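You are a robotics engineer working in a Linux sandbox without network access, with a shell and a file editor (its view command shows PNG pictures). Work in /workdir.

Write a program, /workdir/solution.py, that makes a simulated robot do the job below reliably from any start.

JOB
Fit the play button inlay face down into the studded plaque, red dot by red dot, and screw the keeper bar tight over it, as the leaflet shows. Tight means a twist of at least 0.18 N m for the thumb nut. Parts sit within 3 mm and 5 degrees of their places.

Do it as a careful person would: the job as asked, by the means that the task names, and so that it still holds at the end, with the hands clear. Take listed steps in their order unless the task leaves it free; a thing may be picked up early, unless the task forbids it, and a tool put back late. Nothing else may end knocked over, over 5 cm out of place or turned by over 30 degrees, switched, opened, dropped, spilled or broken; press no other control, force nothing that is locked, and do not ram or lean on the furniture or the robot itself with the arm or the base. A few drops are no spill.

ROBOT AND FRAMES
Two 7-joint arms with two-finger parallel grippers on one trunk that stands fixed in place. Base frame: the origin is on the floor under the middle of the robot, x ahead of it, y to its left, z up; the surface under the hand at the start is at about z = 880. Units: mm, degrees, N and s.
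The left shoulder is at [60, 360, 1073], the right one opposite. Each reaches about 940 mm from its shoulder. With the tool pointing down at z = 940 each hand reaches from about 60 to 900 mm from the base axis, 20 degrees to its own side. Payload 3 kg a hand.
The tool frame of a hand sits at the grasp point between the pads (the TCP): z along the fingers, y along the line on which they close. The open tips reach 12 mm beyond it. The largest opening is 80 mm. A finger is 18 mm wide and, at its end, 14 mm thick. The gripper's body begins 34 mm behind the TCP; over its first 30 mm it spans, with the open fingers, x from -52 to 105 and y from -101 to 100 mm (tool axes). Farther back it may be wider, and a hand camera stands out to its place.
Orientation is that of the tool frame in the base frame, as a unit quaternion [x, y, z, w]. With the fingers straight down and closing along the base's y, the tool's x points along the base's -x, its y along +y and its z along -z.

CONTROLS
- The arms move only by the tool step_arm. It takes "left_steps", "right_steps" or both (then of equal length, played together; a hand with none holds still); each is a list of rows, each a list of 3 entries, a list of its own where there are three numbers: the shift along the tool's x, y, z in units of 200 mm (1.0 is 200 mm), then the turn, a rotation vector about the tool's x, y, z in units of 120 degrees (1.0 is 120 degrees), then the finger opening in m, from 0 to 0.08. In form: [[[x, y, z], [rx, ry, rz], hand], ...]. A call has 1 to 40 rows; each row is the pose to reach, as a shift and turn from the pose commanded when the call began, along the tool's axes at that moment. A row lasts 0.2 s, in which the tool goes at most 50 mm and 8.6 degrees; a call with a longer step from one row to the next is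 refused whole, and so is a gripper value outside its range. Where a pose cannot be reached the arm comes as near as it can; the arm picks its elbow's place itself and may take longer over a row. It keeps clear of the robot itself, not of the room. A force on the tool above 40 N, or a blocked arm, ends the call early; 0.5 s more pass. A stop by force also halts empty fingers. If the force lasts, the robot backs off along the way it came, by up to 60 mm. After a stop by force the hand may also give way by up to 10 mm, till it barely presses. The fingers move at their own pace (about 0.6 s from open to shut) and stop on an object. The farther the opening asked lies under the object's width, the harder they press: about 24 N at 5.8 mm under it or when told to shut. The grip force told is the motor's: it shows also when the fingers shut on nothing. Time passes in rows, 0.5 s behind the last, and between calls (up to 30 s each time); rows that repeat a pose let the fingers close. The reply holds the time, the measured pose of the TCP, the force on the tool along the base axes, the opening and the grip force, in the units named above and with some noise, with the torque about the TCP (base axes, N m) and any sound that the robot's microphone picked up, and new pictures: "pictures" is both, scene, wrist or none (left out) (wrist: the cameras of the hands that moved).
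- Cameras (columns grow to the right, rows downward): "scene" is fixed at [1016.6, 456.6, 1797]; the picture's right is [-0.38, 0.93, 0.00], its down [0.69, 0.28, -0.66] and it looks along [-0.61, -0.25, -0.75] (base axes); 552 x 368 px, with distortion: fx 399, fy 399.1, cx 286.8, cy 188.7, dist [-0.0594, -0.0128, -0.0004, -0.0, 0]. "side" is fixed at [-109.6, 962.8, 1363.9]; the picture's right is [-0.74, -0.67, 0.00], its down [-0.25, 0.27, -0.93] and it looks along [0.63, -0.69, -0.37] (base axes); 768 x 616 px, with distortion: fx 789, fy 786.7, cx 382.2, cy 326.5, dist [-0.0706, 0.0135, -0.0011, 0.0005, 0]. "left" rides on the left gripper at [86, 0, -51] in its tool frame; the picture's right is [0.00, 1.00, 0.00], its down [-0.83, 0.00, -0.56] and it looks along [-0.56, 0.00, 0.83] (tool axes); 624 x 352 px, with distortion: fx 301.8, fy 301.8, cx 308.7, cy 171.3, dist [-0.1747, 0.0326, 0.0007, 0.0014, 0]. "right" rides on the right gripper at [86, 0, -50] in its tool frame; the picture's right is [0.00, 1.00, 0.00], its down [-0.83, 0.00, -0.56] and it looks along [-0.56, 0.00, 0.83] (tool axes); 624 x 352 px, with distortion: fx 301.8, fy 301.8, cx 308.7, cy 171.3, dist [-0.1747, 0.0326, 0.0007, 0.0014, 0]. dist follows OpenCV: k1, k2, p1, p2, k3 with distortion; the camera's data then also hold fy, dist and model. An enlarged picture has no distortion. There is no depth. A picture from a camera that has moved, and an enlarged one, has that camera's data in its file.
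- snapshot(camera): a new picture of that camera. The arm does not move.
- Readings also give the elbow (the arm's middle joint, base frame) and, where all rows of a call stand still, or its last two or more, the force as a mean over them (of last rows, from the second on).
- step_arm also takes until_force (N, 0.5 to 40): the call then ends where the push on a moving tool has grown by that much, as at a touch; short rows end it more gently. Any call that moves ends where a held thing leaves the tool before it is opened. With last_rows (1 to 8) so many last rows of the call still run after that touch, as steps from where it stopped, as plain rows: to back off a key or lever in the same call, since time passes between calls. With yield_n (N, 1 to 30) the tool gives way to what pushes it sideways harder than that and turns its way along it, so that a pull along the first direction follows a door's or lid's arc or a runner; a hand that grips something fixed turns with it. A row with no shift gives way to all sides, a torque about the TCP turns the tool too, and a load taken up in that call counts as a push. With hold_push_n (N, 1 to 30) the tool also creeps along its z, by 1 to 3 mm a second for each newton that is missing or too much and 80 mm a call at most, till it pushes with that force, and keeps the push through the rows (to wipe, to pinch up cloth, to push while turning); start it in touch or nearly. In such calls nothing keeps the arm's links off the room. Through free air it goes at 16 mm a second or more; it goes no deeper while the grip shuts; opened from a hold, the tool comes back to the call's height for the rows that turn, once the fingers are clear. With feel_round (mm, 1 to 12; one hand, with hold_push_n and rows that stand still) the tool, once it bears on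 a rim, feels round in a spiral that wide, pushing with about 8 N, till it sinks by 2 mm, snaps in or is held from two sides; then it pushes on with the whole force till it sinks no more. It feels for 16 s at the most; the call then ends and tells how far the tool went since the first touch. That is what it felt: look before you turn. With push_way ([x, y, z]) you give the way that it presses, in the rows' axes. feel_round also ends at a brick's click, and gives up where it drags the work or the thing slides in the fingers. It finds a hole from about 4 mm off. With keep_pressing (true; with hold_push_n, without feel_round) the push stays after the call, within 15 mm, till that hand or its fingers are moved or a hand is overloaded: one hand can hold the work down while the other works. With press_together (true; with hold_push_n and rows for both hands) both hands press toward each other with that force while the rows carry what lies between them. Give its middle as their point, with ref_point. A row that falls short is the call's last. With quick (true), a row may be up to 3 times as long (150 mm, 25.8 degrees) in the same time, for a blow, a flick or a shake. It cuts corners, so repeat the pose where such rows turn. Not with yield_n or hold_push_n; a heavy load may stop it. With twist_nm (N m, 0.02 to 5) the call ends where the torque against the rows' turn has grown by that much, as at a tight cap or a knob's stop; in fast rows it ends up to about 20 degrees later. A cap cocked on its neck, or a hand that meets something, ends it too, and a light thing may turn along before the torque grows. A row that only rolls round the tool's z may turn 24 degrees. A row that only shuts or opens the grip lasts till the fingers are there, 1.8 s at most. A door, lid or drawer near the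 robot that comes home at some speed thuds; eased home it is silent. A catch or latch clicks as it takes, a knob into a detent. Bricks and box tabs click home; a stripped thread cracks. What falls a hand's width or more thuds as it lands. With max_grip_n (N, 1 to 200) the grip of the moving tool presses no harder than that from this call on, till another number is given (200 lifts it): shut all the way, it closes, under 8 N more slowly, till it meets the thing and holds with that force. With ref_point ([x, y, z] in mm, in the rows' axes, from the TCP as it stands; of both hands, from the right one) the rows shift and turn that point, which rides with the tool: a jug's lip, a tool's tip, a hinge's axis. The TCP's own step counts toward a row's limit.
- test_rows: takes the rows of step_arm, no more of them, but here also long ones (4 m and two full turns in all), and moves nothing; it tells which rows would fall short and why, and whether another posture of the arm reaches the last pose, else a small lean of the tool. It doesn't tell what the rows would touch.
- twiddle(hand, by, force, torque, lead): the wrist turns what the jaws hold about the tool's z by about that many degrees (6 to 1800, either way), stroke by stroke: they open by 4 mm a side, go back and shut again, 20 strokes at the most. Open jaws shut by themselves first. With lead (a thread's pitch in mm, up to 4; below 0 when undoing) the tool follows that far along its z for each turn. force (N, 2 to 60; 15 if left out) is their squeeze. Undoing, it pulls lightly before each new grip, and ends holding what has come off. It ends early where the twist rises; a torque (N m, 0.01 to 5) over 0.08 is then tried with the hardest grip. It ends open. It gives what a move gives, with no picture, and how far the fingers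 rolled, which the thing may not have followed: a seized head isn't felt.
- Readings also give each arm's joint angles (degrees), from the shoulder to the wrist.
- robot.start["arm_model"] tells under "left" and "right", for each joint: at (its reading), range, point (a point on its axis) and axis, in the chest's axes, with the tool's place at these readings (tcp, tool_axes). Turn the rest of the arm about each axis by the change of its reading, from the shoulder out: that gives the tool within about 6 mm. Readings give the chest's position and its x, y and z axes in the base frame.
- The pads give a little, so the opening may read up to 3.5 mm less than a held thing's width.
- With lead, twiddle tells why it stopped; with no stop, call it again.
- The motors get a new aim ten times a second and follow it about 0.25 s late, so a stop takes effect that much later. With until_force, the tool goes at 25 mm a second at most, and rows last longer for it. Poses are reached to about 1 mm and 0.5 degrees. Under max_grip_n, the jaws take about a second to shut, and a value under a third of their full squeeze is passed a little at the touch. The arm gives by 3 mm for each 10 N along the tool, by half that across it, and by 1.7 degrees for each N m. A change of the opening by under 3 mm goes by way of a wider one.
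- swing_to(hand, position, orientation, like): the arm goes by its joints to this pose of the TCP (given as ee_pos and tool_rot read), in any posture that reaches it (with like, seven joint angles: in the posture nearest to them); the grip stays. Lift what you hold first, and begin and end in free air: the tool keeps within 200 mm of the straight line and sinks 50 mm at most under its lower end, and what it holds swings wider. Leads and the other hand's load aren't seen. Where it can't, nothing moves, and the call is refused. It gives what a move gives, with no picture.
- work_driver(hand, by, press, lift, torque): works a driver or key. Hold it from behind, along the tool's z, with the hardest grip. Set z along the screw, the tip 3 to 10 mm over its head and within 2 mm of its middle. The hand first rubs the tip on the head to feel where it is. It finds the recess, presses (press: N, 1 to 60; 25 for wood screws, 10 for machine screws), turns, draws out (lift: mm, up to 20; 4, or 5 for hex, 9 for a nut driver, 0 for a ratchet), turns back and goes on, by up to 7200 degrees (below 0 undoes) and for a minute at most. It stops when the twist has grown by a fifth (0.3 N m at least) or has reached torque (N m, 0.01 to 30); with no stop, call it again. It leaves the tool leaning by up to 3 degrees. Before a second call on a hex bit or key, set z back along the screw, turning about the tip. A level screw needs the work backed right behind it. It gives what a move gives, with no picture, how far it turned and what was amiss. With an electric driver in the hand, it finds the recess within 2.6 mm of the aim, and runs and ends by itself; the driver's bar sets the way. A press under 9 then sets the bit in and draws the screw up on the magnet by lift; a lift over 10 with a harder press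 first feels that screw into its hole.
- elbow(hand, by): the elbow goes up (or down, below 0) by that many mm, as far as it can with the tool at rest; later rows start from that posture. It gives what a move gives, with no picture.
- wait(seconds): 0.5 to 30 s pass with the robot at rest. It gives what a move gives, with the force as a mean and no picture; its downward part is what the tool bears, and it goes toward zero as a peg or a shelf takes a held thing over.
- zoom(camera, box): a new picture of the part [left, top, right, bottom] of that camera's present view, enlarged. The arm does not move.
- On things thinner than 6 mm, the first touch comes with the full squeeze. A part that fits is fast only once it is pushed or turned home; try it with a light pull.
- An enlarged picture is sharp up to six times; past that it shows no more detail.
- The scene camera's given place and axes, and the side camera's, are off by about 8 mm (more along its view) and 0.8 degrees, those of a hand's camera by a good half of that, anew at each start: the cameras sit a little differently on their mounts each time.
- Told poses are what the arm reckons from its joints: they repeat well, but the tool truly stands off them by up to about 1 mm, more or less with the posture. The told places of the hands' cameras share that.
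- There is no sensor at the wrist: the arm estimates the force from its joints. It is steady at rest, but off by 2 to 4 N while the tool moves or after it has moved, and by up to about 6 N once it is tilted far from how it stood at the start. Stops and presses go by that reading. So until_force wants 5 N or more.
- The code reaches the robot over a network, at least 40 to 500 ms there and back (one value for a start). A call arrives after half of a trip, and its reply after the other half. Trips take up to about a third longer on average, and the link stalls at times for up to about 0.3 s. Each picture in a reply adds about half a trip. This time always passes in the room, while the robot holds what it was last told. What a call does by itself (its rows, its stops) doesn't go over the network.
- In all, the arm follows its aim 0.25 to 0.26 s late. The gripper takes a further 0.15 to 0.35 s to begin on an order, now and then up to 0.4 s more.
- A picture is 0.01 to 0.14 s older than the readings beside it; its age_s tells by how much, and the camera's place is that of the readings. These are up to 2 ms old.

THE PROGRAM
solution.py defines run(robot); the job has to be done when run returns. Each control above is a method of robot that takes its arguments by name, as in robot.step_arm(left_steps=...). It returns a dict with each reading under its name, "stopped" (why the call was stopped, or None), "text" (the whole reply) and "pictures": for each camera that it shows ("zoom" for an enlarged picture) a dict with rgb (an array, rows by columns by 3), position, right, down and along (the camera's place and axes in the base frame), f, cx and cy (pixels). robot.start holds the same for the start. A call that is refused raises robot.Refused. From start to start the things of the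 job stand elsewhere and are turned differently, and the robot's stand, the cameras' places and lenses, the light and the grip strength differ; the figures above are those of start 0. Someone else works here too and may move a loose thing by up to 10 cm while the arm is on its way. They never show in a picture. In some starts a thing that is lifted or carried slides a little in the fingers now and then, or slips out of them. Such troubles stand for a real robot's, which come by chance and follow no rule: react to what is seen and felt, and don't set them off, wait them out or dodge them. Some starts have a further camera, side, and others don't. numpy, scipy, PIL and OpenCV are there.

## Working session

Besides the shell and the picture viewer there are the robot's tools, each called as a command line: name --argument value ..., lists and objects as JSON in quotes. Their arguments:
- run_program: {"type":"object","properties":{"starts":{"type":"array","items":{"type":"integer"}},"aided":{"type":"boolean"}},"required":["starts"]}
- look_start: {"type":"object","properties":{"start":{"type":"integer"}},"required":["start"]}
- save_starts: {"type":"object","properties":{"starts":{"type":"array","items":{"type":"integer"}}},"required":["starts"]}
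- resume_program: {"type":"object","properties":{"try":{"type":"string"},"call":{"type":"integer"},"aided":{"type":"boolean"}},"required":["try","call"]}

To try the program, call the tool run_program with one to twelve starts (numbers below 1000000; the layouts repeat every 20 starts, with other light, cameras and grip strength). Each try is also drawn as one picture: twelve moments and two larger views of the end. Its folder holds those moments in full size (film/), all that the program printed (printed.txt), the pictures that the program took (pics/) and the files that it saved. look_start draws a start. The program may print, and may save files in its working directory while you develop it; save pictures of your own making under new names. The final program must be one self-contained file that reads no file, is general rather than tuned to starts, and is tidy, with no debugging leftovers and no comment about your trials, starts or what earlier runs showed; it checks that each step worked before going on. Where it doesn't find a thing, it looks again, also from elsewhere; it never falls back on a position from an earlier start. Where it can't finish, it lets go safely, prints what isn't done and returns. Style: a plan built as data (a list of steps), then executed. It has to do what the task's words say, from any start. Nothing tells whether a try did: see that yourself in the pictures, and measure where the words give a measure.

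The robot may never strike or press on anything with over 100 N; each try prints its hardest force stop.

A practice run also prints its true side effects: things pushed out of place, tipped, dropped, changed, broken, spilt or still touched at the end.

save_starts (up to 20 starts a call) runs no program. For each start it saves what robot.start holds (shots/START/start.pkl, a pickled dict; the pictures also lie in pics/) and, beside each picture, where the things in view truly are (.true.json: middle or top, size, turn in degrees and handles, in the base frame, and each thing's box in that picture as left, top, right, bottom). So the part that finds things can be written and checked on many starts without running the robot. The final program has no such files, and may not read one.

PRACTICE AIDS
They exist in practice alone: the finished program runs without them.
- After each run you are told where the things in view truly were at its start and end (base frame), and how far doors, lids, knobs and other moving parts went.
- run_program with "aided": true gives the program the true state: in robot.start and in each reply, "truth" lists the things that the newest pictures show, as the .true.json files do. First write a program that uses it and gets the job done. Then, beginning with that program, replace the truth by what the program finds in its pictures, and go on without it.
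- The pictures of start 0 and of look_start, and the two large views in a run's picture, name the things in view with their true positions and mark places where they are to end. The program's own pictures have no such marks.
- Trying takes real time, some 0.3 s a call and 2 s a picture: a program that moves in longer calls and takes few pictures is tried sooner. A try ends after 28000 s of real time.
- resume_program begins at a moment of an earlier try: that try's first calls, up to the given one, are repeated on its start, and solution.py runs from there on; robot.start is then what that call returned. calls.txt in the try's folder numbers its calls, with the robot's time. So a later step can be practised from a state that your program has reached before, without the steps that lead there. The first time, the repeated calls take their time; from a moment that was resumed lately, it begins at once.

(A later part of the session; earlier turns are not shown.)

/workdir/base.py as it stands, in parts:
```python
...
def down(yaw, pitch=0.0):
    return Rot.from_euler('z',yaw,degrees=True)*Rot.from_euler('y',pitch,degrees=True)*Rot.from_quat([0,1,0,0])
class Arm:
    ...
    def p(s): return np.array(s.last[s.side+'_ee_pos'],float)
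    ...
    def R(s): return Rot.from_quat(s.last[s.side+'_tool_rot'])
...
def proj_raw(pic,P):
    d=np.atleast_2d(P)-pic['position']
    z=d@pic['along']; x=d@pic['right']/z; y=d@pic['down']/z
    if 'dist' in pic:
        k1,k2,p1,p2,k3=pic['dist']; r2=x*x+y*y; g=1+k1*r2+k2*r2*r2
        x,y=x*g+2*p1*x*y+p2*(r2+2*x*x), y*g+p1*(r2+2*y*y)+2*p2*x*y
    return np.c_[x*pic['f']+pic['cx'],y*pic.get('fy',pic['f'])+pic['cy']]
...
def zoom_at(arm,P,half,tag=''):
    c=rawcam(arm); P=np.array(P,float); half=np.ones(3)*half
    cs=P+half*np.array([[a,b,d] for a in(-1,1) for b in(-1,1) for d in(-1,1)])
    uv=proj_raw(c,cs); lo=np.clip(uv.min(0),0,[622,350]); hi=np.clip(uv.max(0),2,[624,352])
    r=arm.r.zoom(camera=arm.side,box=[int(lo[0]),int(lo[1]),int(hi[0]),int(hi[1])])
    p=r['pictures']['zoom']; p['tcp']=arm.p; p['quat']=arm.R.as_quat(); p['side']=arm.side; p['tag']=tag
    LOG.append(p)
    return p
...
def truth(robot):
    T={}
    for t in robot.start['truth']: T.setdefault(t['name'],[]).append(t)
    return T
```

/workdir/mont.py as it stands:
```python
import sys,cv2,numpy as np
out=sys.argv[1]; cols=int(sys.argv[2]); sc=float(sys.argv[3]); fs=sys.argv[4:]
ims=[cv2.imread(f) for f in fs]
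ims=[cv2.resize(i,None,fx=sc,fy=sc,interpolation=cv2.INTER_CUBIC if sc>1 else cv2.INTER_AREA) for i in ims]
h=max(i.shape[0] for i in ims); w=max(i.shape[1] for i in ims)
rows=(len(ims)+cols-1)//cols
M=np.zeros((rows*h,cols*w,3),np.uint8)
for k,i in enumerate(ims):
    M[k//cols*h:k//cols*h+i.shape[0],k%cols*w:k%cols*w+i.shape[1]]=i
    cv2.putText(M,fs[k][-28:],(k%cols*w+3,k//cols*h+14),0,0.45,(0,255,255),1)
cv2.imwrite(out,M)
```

run_program --starts '[0]' --aided true

```text
start 0: the program ran to its end; ended at 60 s after 41 calls; force stops 0; side effects: none; picture: runs/004_start0/film.png
truly, at the start (base frame, mm): play button inlay middle [555.0, 195.0, 908.0], turned -90.0 degrees; keeper bar middle [568.0, -96.0, 899.0], turned 179.0 degrees; thumb nut middle [555.0, -236.0, 901.0], turned 50.0 degrees; thumb nut middle [462.0, -227.0, 901.0], turned -152.0 degrees; paint pyramid middle [626.0, -430.0, 903.0], turned -91.0 degrees; painted plaque middle [689.0, -473.0, 936.0], turned -90.0 degrees; studded plaque middle [555.0, 20.0, 918.0], turned -90.0 degrees; button kit board middle [555.0, 20.0, 892.0], turned -90.0 degrees; paint pyramid middle [747.0, -420.0, 903.0], turned -52.0 degrees; mixing cup middle [725.0, 115.0, 908.0], turned -90.0 degrees; paint pyramid middle [643.0, -535.0, 903.0], turned -79.0 degrees; glue gun switch middle [893.0, 165.0, 1001.0], slid to 0.0 (shut 0.0, open 8.0); resin mould middle [740.0, 275.0, 888.0], turned -90.0 degrees; cork mat middle [800.0, -75.0, 882.0], turned -89.0 degrees; paint pyramid middle [767.0, -534.0, 903.0], turned -82.0 degrees; lid middle [900.0, 285.0, 1008.0], turned -80.0 degrees
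truly, at the end (base frame, mm): play button inlay middle [555.0, 195.0, 908.0], turned -90.0 degrees; keeper bar middle [568.0, -96.0, 899.0], turned 179.0 degrees; thumb nut middle [555.0, -236.0, 901.0], turned 50.0 degrees; thumb nut middle [462.0, -227.0, 901.0], turned -152.0 degrees; studded plaque middle [555.0, 20.0, 918.0], turned -90.0 degrees; button kit board middle [555.0, 20.0, 892.0], turned -90.0 degrees; mixing cup middle [725.0, 115.0, 908.0], turned -90.0 degrees; play button leaflet middle [563.0, 560.0, 1013.0], turned -85.0 degrees; glue gun switch middle [893.0, 165.0, 1001.0], slid to 0.0 (shut 0.0, open 8.0); cork mat middle [800.0, -75.0, 882.0], turned -89.0 degrees
truly, parts that move: glue gun switch slides from 0 (shut) to 8 (open) mm: 0 at the start, 0 to 0 on the way, 0 at the end; glue gun trigger slides from 0 (shut) to 10 (open) mm: -0 at the start, -0 to -0 on the way, -0 at the end
9.4] [ 602.9    9.9 1038.5] None ["left joints allow a turn about the tool's z of: [190.0, -160.0]"] [84.4, 33.9, -63.2, 96.9, 32.0, 69.5, -31.8]
look [ 593.     5.8 1039.4] [ 593.2    5.4 1039.9] None ["left joints allow a turn about the tool's z of: [140.0, -210.0]"] [81.3, 28.4, -56.6, 98.7, 25.9, 67.1, -72.4]
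look [ 641.7   20.  1011.6] [ 641.5   20.5 1011.5] None ["left joints allow a turn about the tool's z of: [230.0, -110.0]"] [65.9, 49.1, -59.0, 74.1, 43.4, 93.1, 8.5]
look [ 563.5   20.  1036.7] [ 563.8   19.8 1037.3] None ["left joints allow a turn about the tool's z of: [250.0, -120.0]"] [114.2, 39.1, -85.5, 119.7, 40.6, 45.4, 9.7]
look [ 565.7   20.  1141.2] [ 565.6   20.  1141. ] None ["left joints allow a turn about the tool's z of: [230.0, -120.0]"] [100.5, 33.0, -83.7, 95.5, 32.7, 81.6, 12.8]
look [ 633.    20.  1015.5] [ 633.    19.3 1014.9] None ["left joints allow a turn about the tool's z of: [230.0, -120.0]"] [72.8, 46.8, -63.1, 81.9, 43.3, 86.7, 7.4]
look [580.6  80.  985.1] [580.6  80.5 986.1] None ["left joints allow a turn about the tool's z of: [250.0, -130.0]"] [109.8, 39.2, -80.4, 128.6, 50.4, 30.6, -1.9]
look [ 607.2   20.  1039.4] [ 607.1   20.  1039.6] None ["right joints allow a turn about the tool's z of: [80.0, -270.0]"] [19.3, 23.1, 18.3, 92.9, -7.8, 65.3, 39.5]
look [ 600.1    7.7 1039.4] [ 600.2    7.7 1039.5] None ["right joints allow a turn about the tool's z of: [20.0, -330.0]"] [25.4, 20.0, 10.2, 96.6, -3.9, 63.6, 96.6]
look [ 585.9    7.7 1039.4] [ 585.6    7.8 1039.3] None ["right joints allow a turn about the tool's z of: [0.0, -350.0]"] [95.2, 70.3, -96.4, 94.6, 70.0, 94.4, 118.8]
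look [ 603.1   30.1 1039.4] [ 602.9   29.8 1039.3] None ["right joints allow a turn about the tool's z of: [160.0, -180.0]"] [90.2, 55.4, -81.0, 88.1, 54.6, 84.1, -38.1]
look [ 593.    34.2 1039.4] [ 593.3   34.  1039.3] None ["right joints allow a turn about the tool's z of: [200.0, -140.0]"] [91.3, 49.7, -76.8, 90.8, 49.3, 79.4, -81.0]
look [ 641.7   20.  1011.6] [ 642.2   20.5 1011.9] None ["right joints allow a turn about the tool's z of: [110.0, -230.0]"] [68.3, 62.2, -73.4, 64.2, 60.1, 103.3, 8.7]
look [ 563.5   20.  1036.7] [ 563.5   20.3 1036.4] None ["right joints allow a turn about the tool's z of: [120.0, -250.0]"] [112.5, 66.0, -93.6, 111.9, 66.1, 64.5, 1.1]
look [ 565.7   20.  1141.2] [ 565.6   19.4 1141.2] None ["right joints allow a turn about the tool's z of: [110.0, -230.0]"] [97.2, 53.1, -94.0, 87.4, 53.3, 94.8, 7.0]
```

```bash
cd /workdir; P=runs/004_start0/pics; python3 mont.py v/a.png 3 1 $(ls $P/*zoom.png | head -12)
```

```text
(no output)
```

View /workdir/v/a.png

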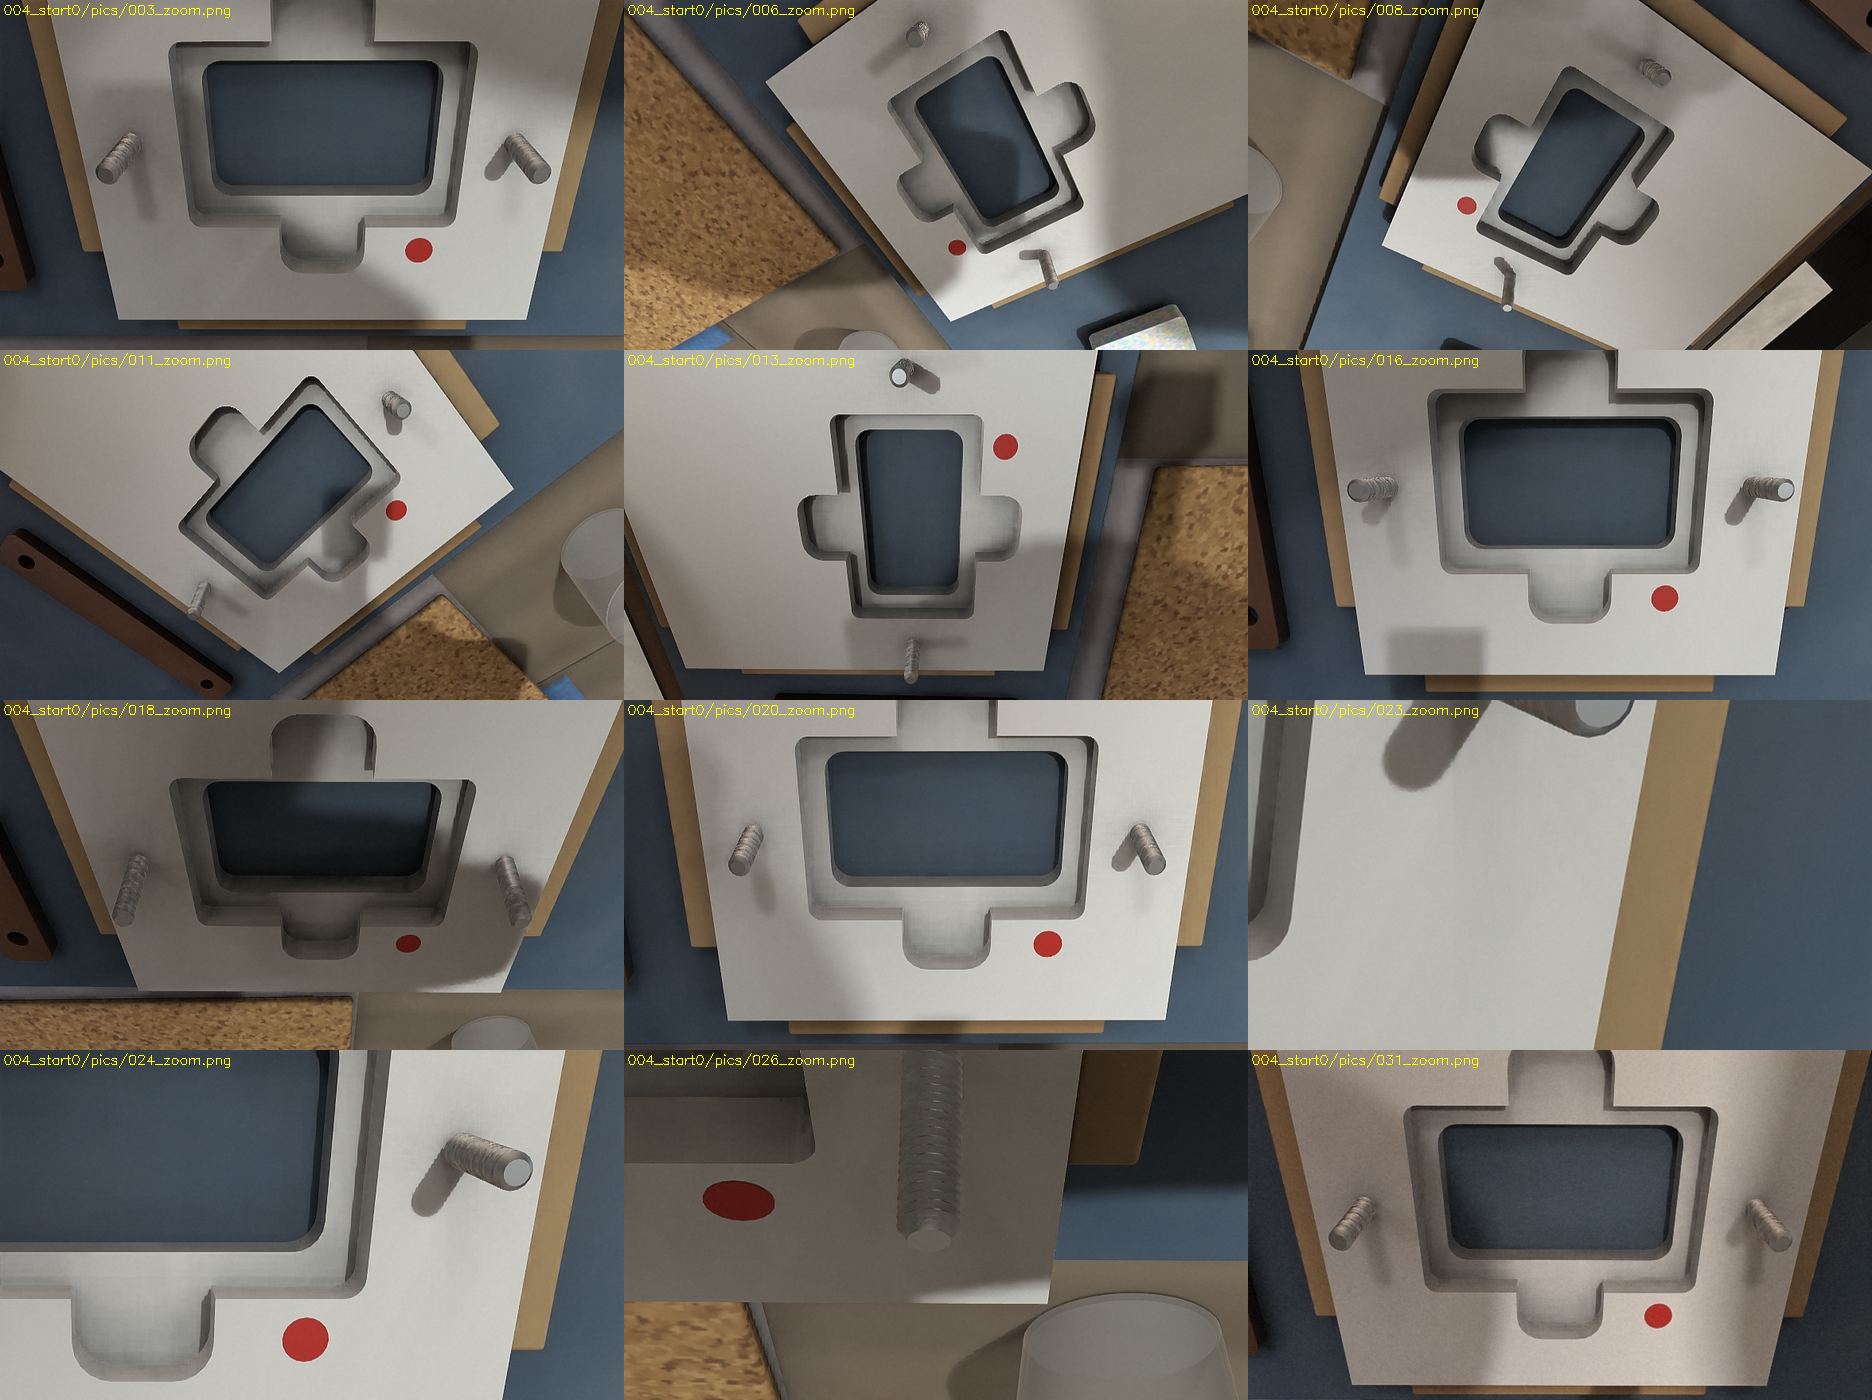

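```bash
cd /workdir; cat > ortho.py <<'E'
import pickle,cv2,numpy as np,sys
from base import proj_raw
def ortho(p,c,half,z,s=5):
    xs=np.arange(-half[0],half[0],1/s); ys=np.arange(-half[1],half[1],1/s)
    X,Y=np.meshgrid(xs,ys,indexing='ij')
    uv=proj_raw(p,np.c_[X.ravel()+c[0],Y.ravel()+c[1],np.full(X.size,z)]).reshape(*X.shape,2).astype(np.float32)
    im=cv2.remap(p['rgb'][...,::-1].copy(),uv[...,0],uv[...,1],cv2.INTER_CUBIC)
    for x in range(-int(half[0]//10)*10,int(half[0]),10):
        cv2.line(im,(0,int((x+half[0])*s)),(im.shape[1],int((x+half[0])*s)),(0,255,255) if x==0 else (0,150,150),1)
    for y in range(-int(half[1]//10)*10,int(half[1]),10):
        cv2.line(im,(int((y+half[1])*s),0),(int((y+half[1])*s),im.shape[0]),(0,255,255) if y==0 else (0,150,150),1)
    return im
if __name__=='__main__':
    L=pickle.load(open('runs/004_start0/log.pkl','rb'))
    cv2.imwrite('v/a.png',np.vstack([ortho(L[7],[593,20],[70,90],914,6)]))
E
python3 ortho.py
```

```text
(no output)
```

View /workdir/v/a.png

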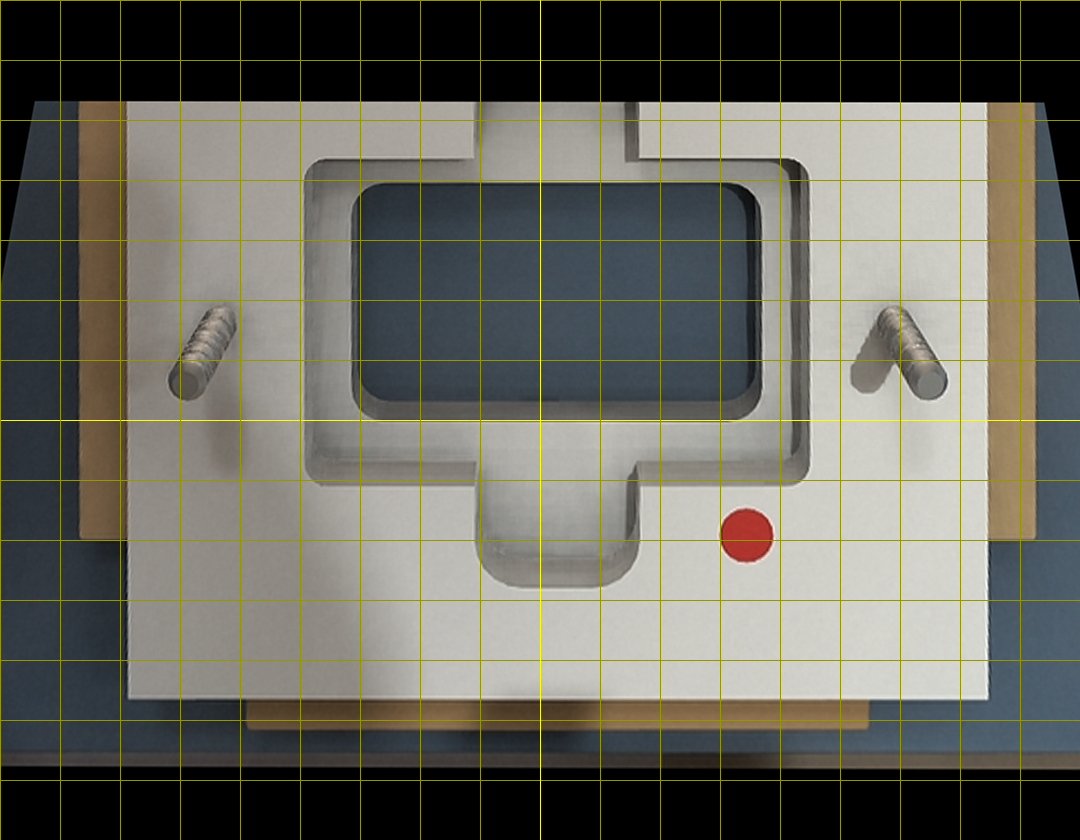

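```bash
cd /workdir; cat > ba.py <<'E'
import pickle,cv2,numpy as np,sys
from scipy.spatial.transform import Rotation as Rot
from scipy.optimize import least_squares
from scipy.ndimage import map_coordinates
def seg(a,b,n):
    a=np.array(a,float);b=np.array(b,float);t=np.linspace(0,1,n)[:,None]
    return np.hstack([a+(b-a)*t,np.tile((b-a)/np.linalg.norm(b-a),(n,1))])
def circ(c,r,n,a0=0,a1=360):
    a=np.radians(np.linspace(a0,a1,n,endpoint=False)+(a1-a0)/n/2); u=np.c_[np.cos(a),np.sin(a),0*a]
    return np.hstack([np.array(c)+r*u,np.c_[-u[:,1],u[:,0],0*a]])
def proj(p,d,P,extra=(0,0,0)):
    q=(P-p['position'])@np.array([p['right'],p['down'],p['along']]).T
    q=Rot.from_rotvec(d[:3],degrees=True).apply(q)+d[3:6]
    return q[:,:2]/q[:,2:]*p['f']*(1+extra[0]/100)+[p['cx']+extra[1],p['cy']+extra[2]]
def search(img,uv,n,r):
    o=np.arange(-r-1,r+1.01,0.5); t=np.c_[-n[:,1],n[:,0]]
    pts=uv[:,None,None]+o[None,:,None,None]*n[:,None,None]+np.array([-2,0,2.])[None,None,:,None]*t[:,None,None]
    s=cv2.remap(img,pts[...,0].reshape(len(uv),-1).astype(np.float32),pts[...,1].reshape(len(uv),-1).astype(np.float32),cv2.INTER_CUBIC).reshape(len(uv),len(o),3,3).mean(2)
    g=np.linalg.norm(s[:,2:]-s[:,:-2],axis=2); o=o[1:-1]
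    k=np.argmax(g[:,1:-1]*np.exp(-0.5*(o[1:-1]/r)**2),1)+1; i=np.arange(len(k))
    a,b,c=g[i,k-1],g[i,k],g[i,k+1]
    off=o[k]+0.5*np.clip(0.5*(a-c)/np.minimum(a-2*b+c,-1e-6),-1,1)
    h,w=img.shape[:2]
    ok=(b>=a)&(b>=c)&(b>3)&(uv[:,0]>4)&(uv[:,0]<w-5)&(uv[:,1]>4)&(uv[:,1]<h-5)
    return uv+off[:,None]*n,ok
G=dict(W=73,far=64,px=27.7,py=42.7,ny=14,nx=45,dx=36,dy=32,dr=4.5,wx=20.5,wy=35,wz=-10,sy=57,sz=27,sr=2.)
def model(g):
    E=[seg([g['far'],-68,0],[g['far'],68,0],40),circ([g['dx'],g['dy'],0],g['dr'],24)]
    for s in(-1,1):
        E+=[seg([-60,s*g['W'],0],[60,s*g['W'],0],40),seg([-22,s*g['py'],0],[22,s*g['py'],0],16),seg([s*g['nx'],-5,0],[s*g['nx'],5,0],5),
            seg([-13,s*g['wy'],g['wz']],[13,s*g['wy'],g['wz']],12),seg([s*g['wx'],-27,g['wz']],[s*g['wx'],27,g['wz']],20),circ([0,s*g['sy'],g['sz']],g['sr'],8)]
        for t in(-1,1): E+=[seg([s*g['px'],t*16,0],[s*g['px'],t*37,0],8),seg([s*30,t*g['ny'],0],[s*36,t*g['ny'],0],4)]
    return np.vstack(E)
if __name__=='__main__':
    L=[p for p in pickle.load(open('runs/004_start0/log.pkl','rb')) if p['tag']=='plq']
    for p in L: p['img']=cv2.GaussianBlur(p['rgb'].astype(np.float32),(0,0),0.8)
    keys=list(G); nv=len(L)
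    x=np.r_[np.zeros(12),580,20,914,0,[G[k] for k in keys],0,0,0,np.zeros(6*nv)]
    def uvs(x,tang=False):
        g=dict(zip(keys,x[16:])); E=model(g); R=Rot.from_euler('z',x[15],degrees=True); P=R.apply(E[:,:3]+0.5*tang*E[:,3:])+x[12:15]
        k=16+len(keys); pv=x[k+3:].reshape(-1,6)
        return [proj(p,(x[:6] if p['side']=='left' else x[6:12])+v,P,x[k:k+3]) for p,v in zip(L,pv)]
    sig=np.r_[[.5]*3,[5]*3,[.5]*3,[5]*3,50,50,.01,5,np.full(len(keys),.01),.001,.001,.001,np.tile([.001]*6,nv)]; x0=x.copy()
    for it,r in enumerate([16,12,8,5,4,3,3,2,2]):
        if it==3: sig[16:16+len(keys)]=2; sig[-6*nv:]=np.tile([.05]*3+[.2]*3,nv); sig[14]=5
        if it==6: k=16+len(keys); sig[k:k+3]=1
        U=uvs(x);T=uvs(x,True);M=[]
        for p,u,t in zip(L,U,T):
            t=(t-u)/np.linalg.norm(t-u,axis=1)[:,None]; n=np.c_[-t[:,1],t[:,0]]; m,ok=search(p['img'],u,n,r); M.append((m,n,ok))
        def res(x): return np.concatenate([((u-m)*n).sum(1)[ok] for u,(m,n,ok) in zip(uvs(x),M)])
        for _ in range(4):
            r0=res(x); J=np.stack([(res(x+1e-4*e)-r0)/1e-4 for e in np.eye(len(x))],1) if _==0 else J
            w=1/(1+(r0/(r/6))**2)
            x=x-np.linalg.solve(J.T@(J*w[:,None])+np.diag(1/sig**2),J.T@(w*r0)+(x-x0)/sig**2)
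        print(r,len(r0),np.median(abs(res(x))).round(3),x[:16].round(2))
    k=16+len(keys); print(dict(zip(keys,x[16:].round(2).tolist())),x[k:k+3]); print(x[k+3:].reshape(-1,6).round(2))
    ims=[]
    for p,u in list(zip(L,uvs(x)))[:6:2]+list(zip(L,uvs(x)))[6:7]:
        im=cv2.resize(p['rgb'][...,::-1],None,fx=1.5,fy=1.5)
        for a in u: cv2.circle(im,tuple(((a+.5)*1.5-.5).round().astype(int).tolist()),1,(0,255,0),-1)
        ims.append(im)
    cv2.imwrite('v/a.png',np.vstack([np.hstack(ims[:2]),np.hstack(ims[2:])]))
E
time python3 ba.py
```

```text
16 4472 0.629 [ 6.0000e-02  4.2000e-01  9.0000e-02  9.1000e-01 -3.3400e+00  3.0700e+00
 -2.4000e-01 -2.8000e-01 -4.0000e-02  8.7000e-01  9.7000e-01  1.0000e+00
  5.7942e+02  1.9520e+01  9.1400e+02 -7.0000e-02]
12 4616 0.471 [-5.0000e-02  3.6000e-01  1.6000e-01  1.1400e+00 -3.8500e+00  3.0600e+00
 -2.3000e-01 -3.1000e-01  2.0000e-02  8.9000e-01  1.0400e+00  1.0600e+00
  5.7942e+02  1.9560e+01  9.1400e+02 -0.0000e+00]
8 4556 0.451 [-5.0000e-02  3.6000e-01  2.0000e-01  1.1400e+00 -3.8800e+00  3.1200e+00
 -1.9000e-01 -3.2000e-01  7.0000e-02  9.0000e-01  1.1200e+00  1.1800e+00
  5.7942e+02  1.9530e+01  9.1400e+02  4.0000e-02]
5 4444 0.069 [ 6.0000e-02  2.9000e-01  5.0000e-02  1.4400e+00 -3.4900e+00  3.2900e+00
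 -1.5000e-01 -2.4000e-01  7.0000e-02  6.0000e-01  1.2500e+00  1.2500e+00
  5.7940e+02  1.9580e+01  9.1396e+02 -2.0000e-02]
4 4577 0.062 [ 7.0000e-02  3.0000e-01  4.0000e-02  1.4100e+00 -3.4300e+00  3.2600e+00
 -1.5000e-01 -2.3000e-01  6.0000e-02  5.8000e-01  1.2700e+00  1.2000e+00
  5.7941e+02  1.9580e+01  9.1392e+02 -3.0000e-02]
3 4543 0.061 [ 7.0000e-02  3.0000e-01  5.0000e-02  1.4000e+00 -3.4500e+00  3.2600e+00
 -1.6000e-01 -2.4000e-01  7.0000e-02  6.0000e-01  1.2400e+00  1.2000e+00
  5.7941e+02  1.9580e+01  9.1392e+02 -3.0000e-02]
3 4552 0.059 [ 2.0000e-02  3.0000e-01  6.0000e-02  1.4600e+00 -3.3800e+00  3.1500e+00
 -2.1000e-01 -2.4000e-01  8.0000e-02  6.6000e-01  1.3200e+00  1.0900e+00
  5.7941e+02  1.9570e+01  9.1389e+02 -0.0000e+00]
2 4485 0.056 [ 2.0000e-02  3.0000e-01  7.0000e-02  1.4600e+00 -3.3600e+00  3.1400e+00
 -2.1000e-01 -2.4000e-01  9.0000e-02  6.8000e-01  1.3300e+00  1.0700e+00
  5.7941e+02  1.9570e+01  9.1388e+02  0.0000e+00]
2 4493 0.056 [ 2.0000e-02  3.1000e-01  6.0000e-02  1.4500e+00 -3.3600e+00  3.1400e+00
 -2.1000e-01 -2.4000e-01  8.0000e-02  6.8000e-01  1.3200e+00  1.0700e+00
  5.7941e+02  1.9570e+01  9.1389e+02 -1.0000e-02]
{'W': 72.83, 'far': 63.89, 'px': 27.77, 'py': 42.79, 'ny': 13.98, 'nx': 44.96, 'dx': 36.07, 'dy': 32.02, 'dr': 4.46, 'wx': 20.95, 'wy': 35.96, 'wz': -9.99, 'sy': 57.02, 'sz': 27.02, 'sr': 1.95} [ 0.0598722  -0.25294548 -0.54953939]
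[[ 0.03  0.01  0.    0.06 -0.14  0.07]
 [ 0.01  0.02  0.02  0.11 -0.05  0.12]
 [-0.05 -0.05 -0.02 -0.25  0.24  0.22]
 [ 0.   -0.01 -0.01 -0.06  0.01 -0.07]
 [ 0.06 -0.01 -0.01 -0.04 -0.28 -0.22]
 [-0.01  0.    0.   -0.    0.08  0.03]
 [-0.02  0.02  0.02  0.12  0.06 -0.04]
 [-0.02  0.02  0.01  0.07  0.08 -0.11]
 [ 0.   -0.01  0.01 -0.08  0.06 -0.2 ]
 [-0.03  0.03  0.    0.11  0.14  0.08]
 [-0.04  0.03  0.01  0.18  0.2   0.2 ]
 [ 0.01 -0.    0.    0.   -0.07 -0.06]
 [ 0.07 -0.01  0.   -0.04 -0.29 -0.15]
 [ 0.01 -0.01 -0.02 -0.05 -0.08  0.02]
 [-0.01 -0.   -0.   -0.02  0.05 -0.01]
 [-0.   -0.02 -0.01 -0.1  -0.    0.12]]
real	0m3.184s
user	0m4.094s
sys	0m0.239s
```

View /workdir/v/a.png

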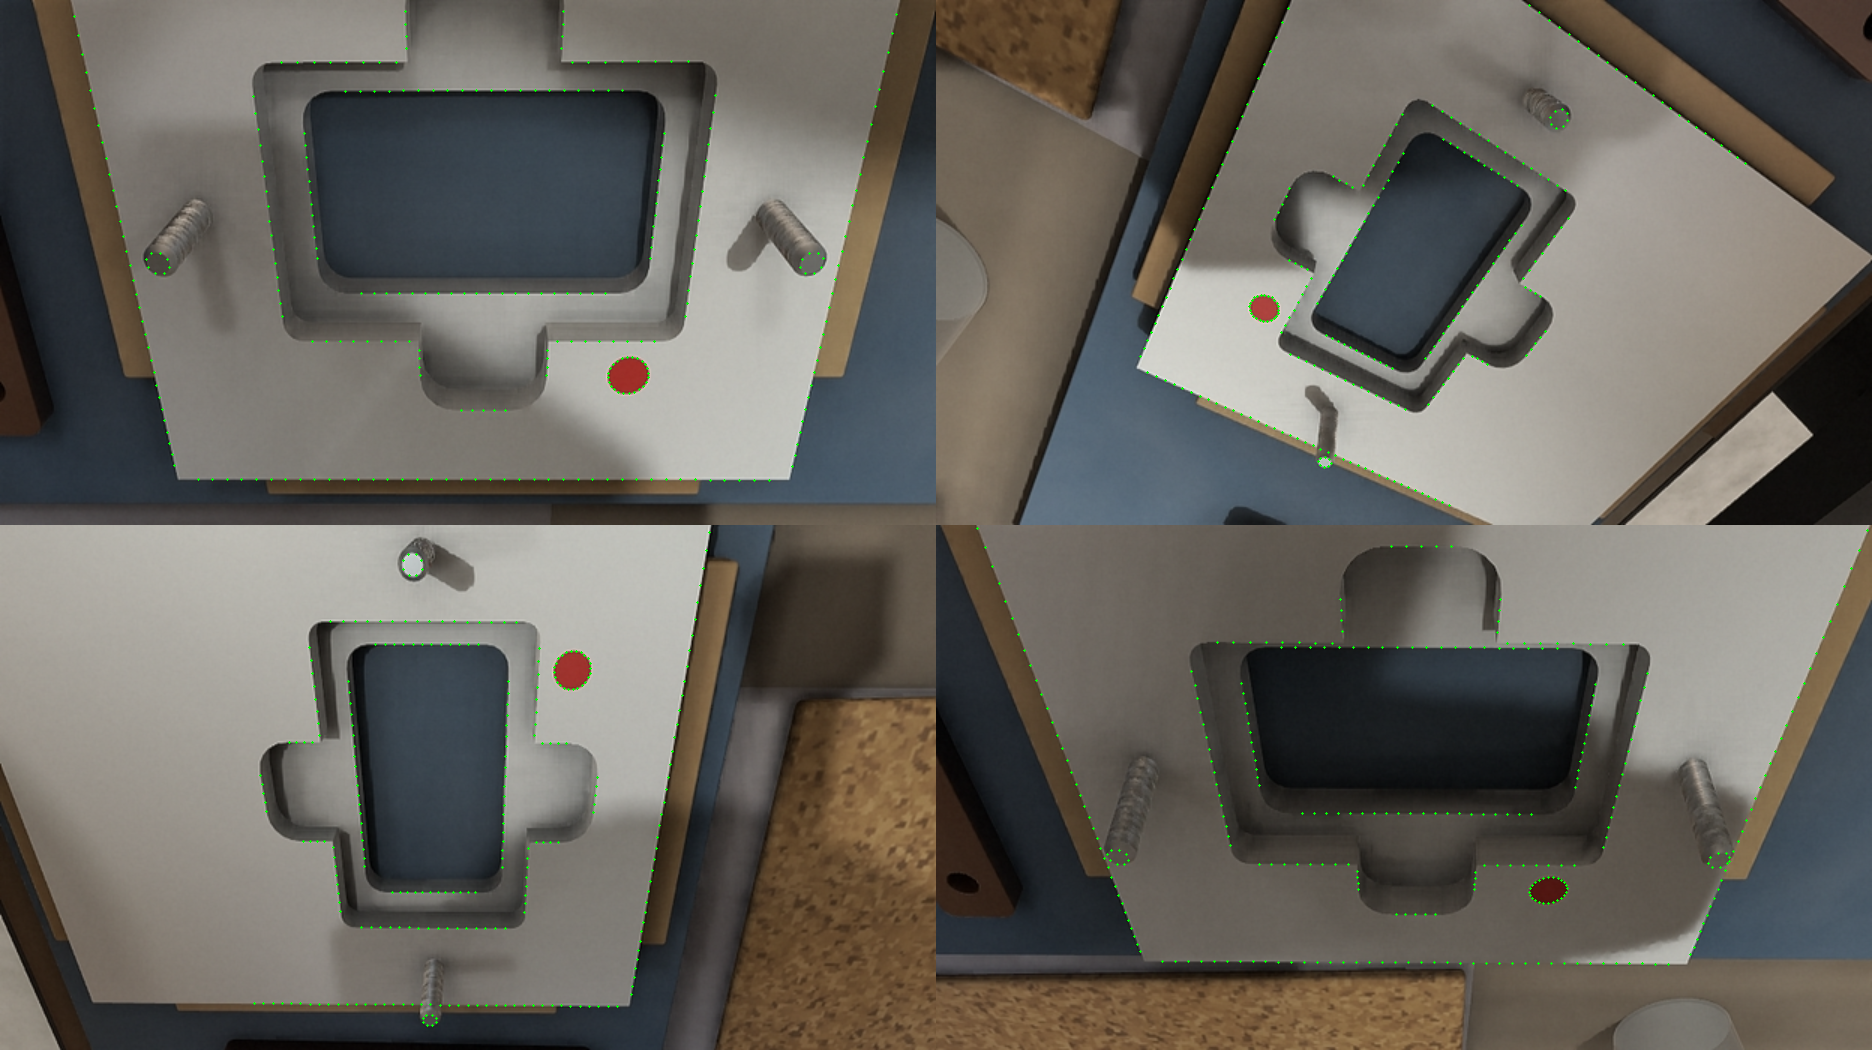

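```bash
cd /workdir; cat >> base.py <<'E'
def brief(tag,r,side):
    extra=[l for l in r['text'].split('\n') if not l.startswith(('left','right','chest','t:'))]
    print(tag,'t',r['t'],r[side+'_ee_pos'],'F',r[side+'_ft_force'],'T',r[side+'_torque'],'op',r[side+'_opening'],r[side+'_gripper_force'],'stop',r['stopped'],extra)
def tr(r,name): return [(t['centre'],t['yaw'],t['tilt'],t['foot_top_z']) for t in r.get('truth',[]) if t['name']==name]
E
cat > solution.py <<'E'
import sys; sys.path.insert(0,'/workdir')
from base import *
def run(robot):
    T=truth(robot)
    L=Arm(robot,'left'); R=Arm(robot,'right')
    pl=np.array(T['studded plaque'][0]['centre']); pk=np.array([pl[0]+24.4,pl[1]-.4,914])
    def go(A,tag,*a,**k): r=A.go(*a,**k); brief(tag,r,A.side); return r
    def fine(A,p,Rr):
        for _ in range(2): go(A,'fine',p,Rr)
    def held(A,half): zoom_at(A,A.p+[0,0,-10],half)
    c=np.array(T['play button inlay'][0]['centre'])+[-.6,-.4,0]; Q=down(-90)
    go(L,'over',c+[0,0,60],Q,0.072); fine(L,c+[0,0,9],Q); go(L,'shut',L.p,Q,0.0,hold=3); go(L,'lift',c+[0,0,70],Q); held(L,[30,45,8])
    go(L,'carry',pk+[0,0,60],Q); fine(L,pk+[0,0,20],Q); held(L,[30,45,8])
    go(L,'down',pk+[0,0,1],Q,step=2,until_force=8); held(L,[30,45,8])
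    go(L,'open',L.p,Q,0.059,hold=3); go(L,'up',L.p+[0,0,80],Q); r=robot.snapshot(camera='left'); print(tr(r,'play button inlay'))
    go(L,'park',[450,330,1280],down(0),0.08)
    b=T['keeper bar'][0]; c=np.array(b['centre'])+[-.6,-.4,0]; Q=down((b['yaw']+90)%180-90)
    go(R,'over',c+[0,0,60],Q,0.036); fine(R,c+[0,0,9.5],Q); go(R,'shut',R.p,Q,0.0,hold=3); go(R,'lift',c+[0,0,70],Q); robot.snapshot(camera='right')
    Q=down(90); go(R,'carry',pk+[0,0,60],Q); fine(R,pk+[0,0,44],Q); robot.snapshot(camera='right'); zoom_at(R,pk+[0,-57,30],12)
    go(R,'down',pk+[0,0,12],Q,step=2,until_force=8); zoom_at(R,pk+[0,-57,15],16)
    go(R,'open',R.p,Q,0.035,hold=3); go(R,'up',R.p+[0,0,80],Q); r=robot.snapshot(camera='right'); print(tr(r,'keeper bar'))
    for n,s in zip(T['thumb nut'],(-1,1)):
        c=np.array(n['centre'])+[-.6,-.4,0]; Q=down(0); st=pk+[0,57*s,27]
        go(R,'over',c+[0,0,80],Q,0.045); fine(R,c+[0,0,9],Q); go(R,'shut',R.p,Q,0.0,hold=3); go(R,'lift',c+[0,0,80],Q); held(R,16)
        go(R,'carry',st+[0,0,40],Q); fine(R,st+[0,0,20],Q); held(R,20)
        go(R,'down',st+[0,0,5],Q,step=1,until_force=6); held(R,20)
        for k in range(6):
            R.last=r=robot.twiddle(hand='right',by=1800 if k else 360,force=15,torque=0.25,lead=1.0); brief('twiddle',r,'right'); print(r['right_tool_rot'],r['right_joint angles'])
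            r2=robot.snapshot(camera='right'); print(tr(r2,'thumb nut'))
            if 'twist' in r['text']: break
        R.grip=0.045
        go(R,'up',R.p+[0,0,60])
E
```

```text
(no output)
```

run_program --starts '[0]' --aided true

```text
start 0: the program ran to its end; ended at 447 s after 72 calls; force stops 0; side effects: none; picture: runs/005_start0/film.png
truly, at the start (base frame, mm): play button inlay middle [555.0, 195.0, 908.0], turned -90.0 degrees; keeper bar middle [568.0, -96.0, 899.0], turned 179.0 degrees; thumb nut middle [555.0, -236.0, 901.0], turned 50.0 degrees; thumb nut middle [462.0, -227.0, 901.0], turned -152.0 degrees; paint pyramid middle [626.0, -430.0, 903.0], turned -91.0 degrees; painted plaque middle [689.0, -473.0, 936.0], turned -90.0 degrees; studded plaque middle [555.0, 20.0, 918.0], turned -90.0 degrees; button kit board middle [555.0, 20.0, 892.0], turned -90.0 degrees; paint pyramid middle [747.0, -420.0, 903.0], turned -52.0 degrees; mixing cup middle [725.0, 115.0, 908.0], turned -90.0 degrees; paint pyramid middle [643.0, -535.0, 903.0], turned -79.0 degrees; glue gun switch middle [893.0, 165.0, 1001.0], slid to 0.0 (shut 0.0, open 8.0); resin mould middle [740.0, 275.0, 888.0], turned -90.0 degrees; cork mat middle [800.0, -75.0, 882.0], turned -89.0 degrees; paint pyramid middle [767.0, -534.0, 903.0], turned -82.0 degrees; lid middle [900.0, 285.0, 1008.0], turned -80.0 degrees
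truly, at the end (base frame, mm): play button inlay middle [580.0, 19.0, 911.0], turned -91.0 degrees; keeper bar middle [581.0, 18.0, 922.0], turned -91.0 degrees; thumb nut middle [580.0, -38.0, 931.0], turned 147.0 degrees; thumb nut middle [581.0, 76.0, 935.0], turned 41.0 degrees; studded plaque middle [555.0, 20.0, 918.0], turned -91.0 degrees; button kit board middle [555.0, 20.0, 892.0], turned -90.0 degrees; mixing cup middle [725.0, 115.0, 908.0], turned -90.0 degrees; resin mould middle [740.0, 275.0, 888.0], turned -90.0 degrees; cork mat middle [800.0, -75.0, 882.0], turned -89.0 degrees; glue gun trigger middle [879.0, 165.0, 935.0], slid to -0.0 (shut 0.0, open 10.0); hot glue gun middle [874.0, 165.0, 949.0], turned 180.0 degrees; glue gun switch middle [893.0, 165.0, 1001.0], slid to 0.0 (shut 0.0, open 8.0); resin bottle middle [900.0, 285.0, 946.0], turned -80.0 degrees; play button leaflet middle [563.0, 560.0, 1013.0], turned -85.0 degrees; opal play button middle [990.0, -35.0, 887.0], turned -92.0 degrees
truly, parts that move: glue gun switch slides from 0 (shut) to 8 (open) mm: 0 at the start, 0 to 0 on the way, 0 at the end; glue gun trigger slides from 0 (shut) to 10 (open) mm: -0 at the start, -0 to -0 on the way, -0 at the end
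.1 stop the twist at the wrist rose to the torque asked for ['fingers rolled: 389.0', 'strokes: 5', 'stopped: the twist at the wrist rose to the torque asked for']
[-0.615, 0.789, -0.002, 0.004] [13.2, 20.6, 19.7, 112.9, -9.5, 47.5, -37.8]
[([580.0, -37.0, 931.0], 148.0, 0, [924.0, 937.0]), ([462.0, -227.0, 901.0], -152.0, 0, [895.0, 908.0])]
up t 264.6 [578.9, -36.7, 999.1] F [1.1, -1.4, 0.2] T [0.23, 0.17, -0.17] op 45.2 0.1 stop None []
over t 267.4 [461.2, -228.1, 980.3] F [1.1, 0.3, 0.2] T [-0.06, 0.06, 0.22] op 45.2 0.0 stop None []
fine t 268.6 [461.6, -227.4, 910.7] F [0.6, -0.3, 1.3] T [0.17, 0.33, 0.02] op 45.2 0.0 stop None []
fine t 269.6 [461.6, -227.2, 909.9] F [0.7, -0.4, 1.1] T [0.17, 0.16, 0.03] op 45.2 0.1 stop None []
shut t 271.0 [461.6, -227.2, 909.8] F [0.7, 0.1, 0.8] T [0.12, 0.17, -0.02] op 24.7 23.8 stop None []
lift t 272.2 [460.9, -227.8, 980.8] F [1.2, -1.0, 0.5] T [0.18, 0.08, 0.01] op 24.7 23.7 stop None []
carry t 274.9 [580.5, 76.8, 979.9] F [0.5, -1.6, 0.4] T [0.18, 0.11, -0.01] op 24.7 24.0 stop None []
fine t 275.9 [579.1, 76.5, 961.5] F [0.9, -1.0, 0.8] T [0.2, -0.01, 0.02] op 24.7 23.6 stop None []
fine t 277.0 [579.6, 77.0, 961.2] F [0.7, -0.6, 0.9] T [0.1, -0.07, 0.1] op 24.7 23.9 stop None []
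down t 281.1 [579.4, 76.9, 945.6] F [1.2, -0.1, 0.3] T [0.25, -0.04, 0.06] op 24.7 23.8 stop None []
twiddle t 309.2 [579.6, 76.2, 945.3] F [1.2, -0.7, 1.4] T [0.16, 0.13, 0.04] op 39.5 0.1 stop None ['fingers rolled: 360.0', 'strokes: 3']
[-0.002, 1.0, 0.0, 0.003] [27.5, 30.6, 14.7, 95.5, -9.4, 54.8, 45.5]
[([579.0, -38.0, 931.0], 148.0, 0, [924.0, 937.0]), ([579.0, 76.0, 936.0], -144.0, 0, [930.0, 943.0])]
twiddle t 379.8 [580.4, 76.7, 942.4] F [0.8, 0.1, 1.0] T [0.19, 0.25, 0.01] op 38.4 0.0 stop None ['fingers rolled: 960.0', 'strokes: 6']
[0.498, 0.867, -0.002, 0.005] [41.0, 30.3, -1.1, 95.1, -0.1, 54.6, 99.9]
[([579.0, -38.0, 931.0], 147.0, 0, [924.0, 937.0]), ([581.0, 76.0, 935.0], 122.0, 0, [928.0, 942.0])]
twiddle t 446.1 [580.6, 76.6, 941.9] F [1.0, 0.0, 1.5] T [0.07, 0.31, 0.07] op 38.4 0.1 stop the twist at the wrist rose to the torque asked for ['fingers rolled: 580.0', 'strokes: 6', 'stopped: the twist at the wrist rose to the torque asked for']
[-0.349, 0.937, -0.002, -0.004] [27.7, 31.4, 14.5, 94.4, -9.1, 55.9, 4.6]
[([580.0, -38.0, 931.0], 147.0, 0, [924.0, 937.0]), ([581.0, 76.0, 935.0], 41.0, 0, [928.0, 941.0])]
up t 447.4 [580.4, 76.6, 1001.9] F [0.0, -0.4, 1.5] T [0.23, -0.01, 0.27] op 45.2 0.2 stop None []
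```

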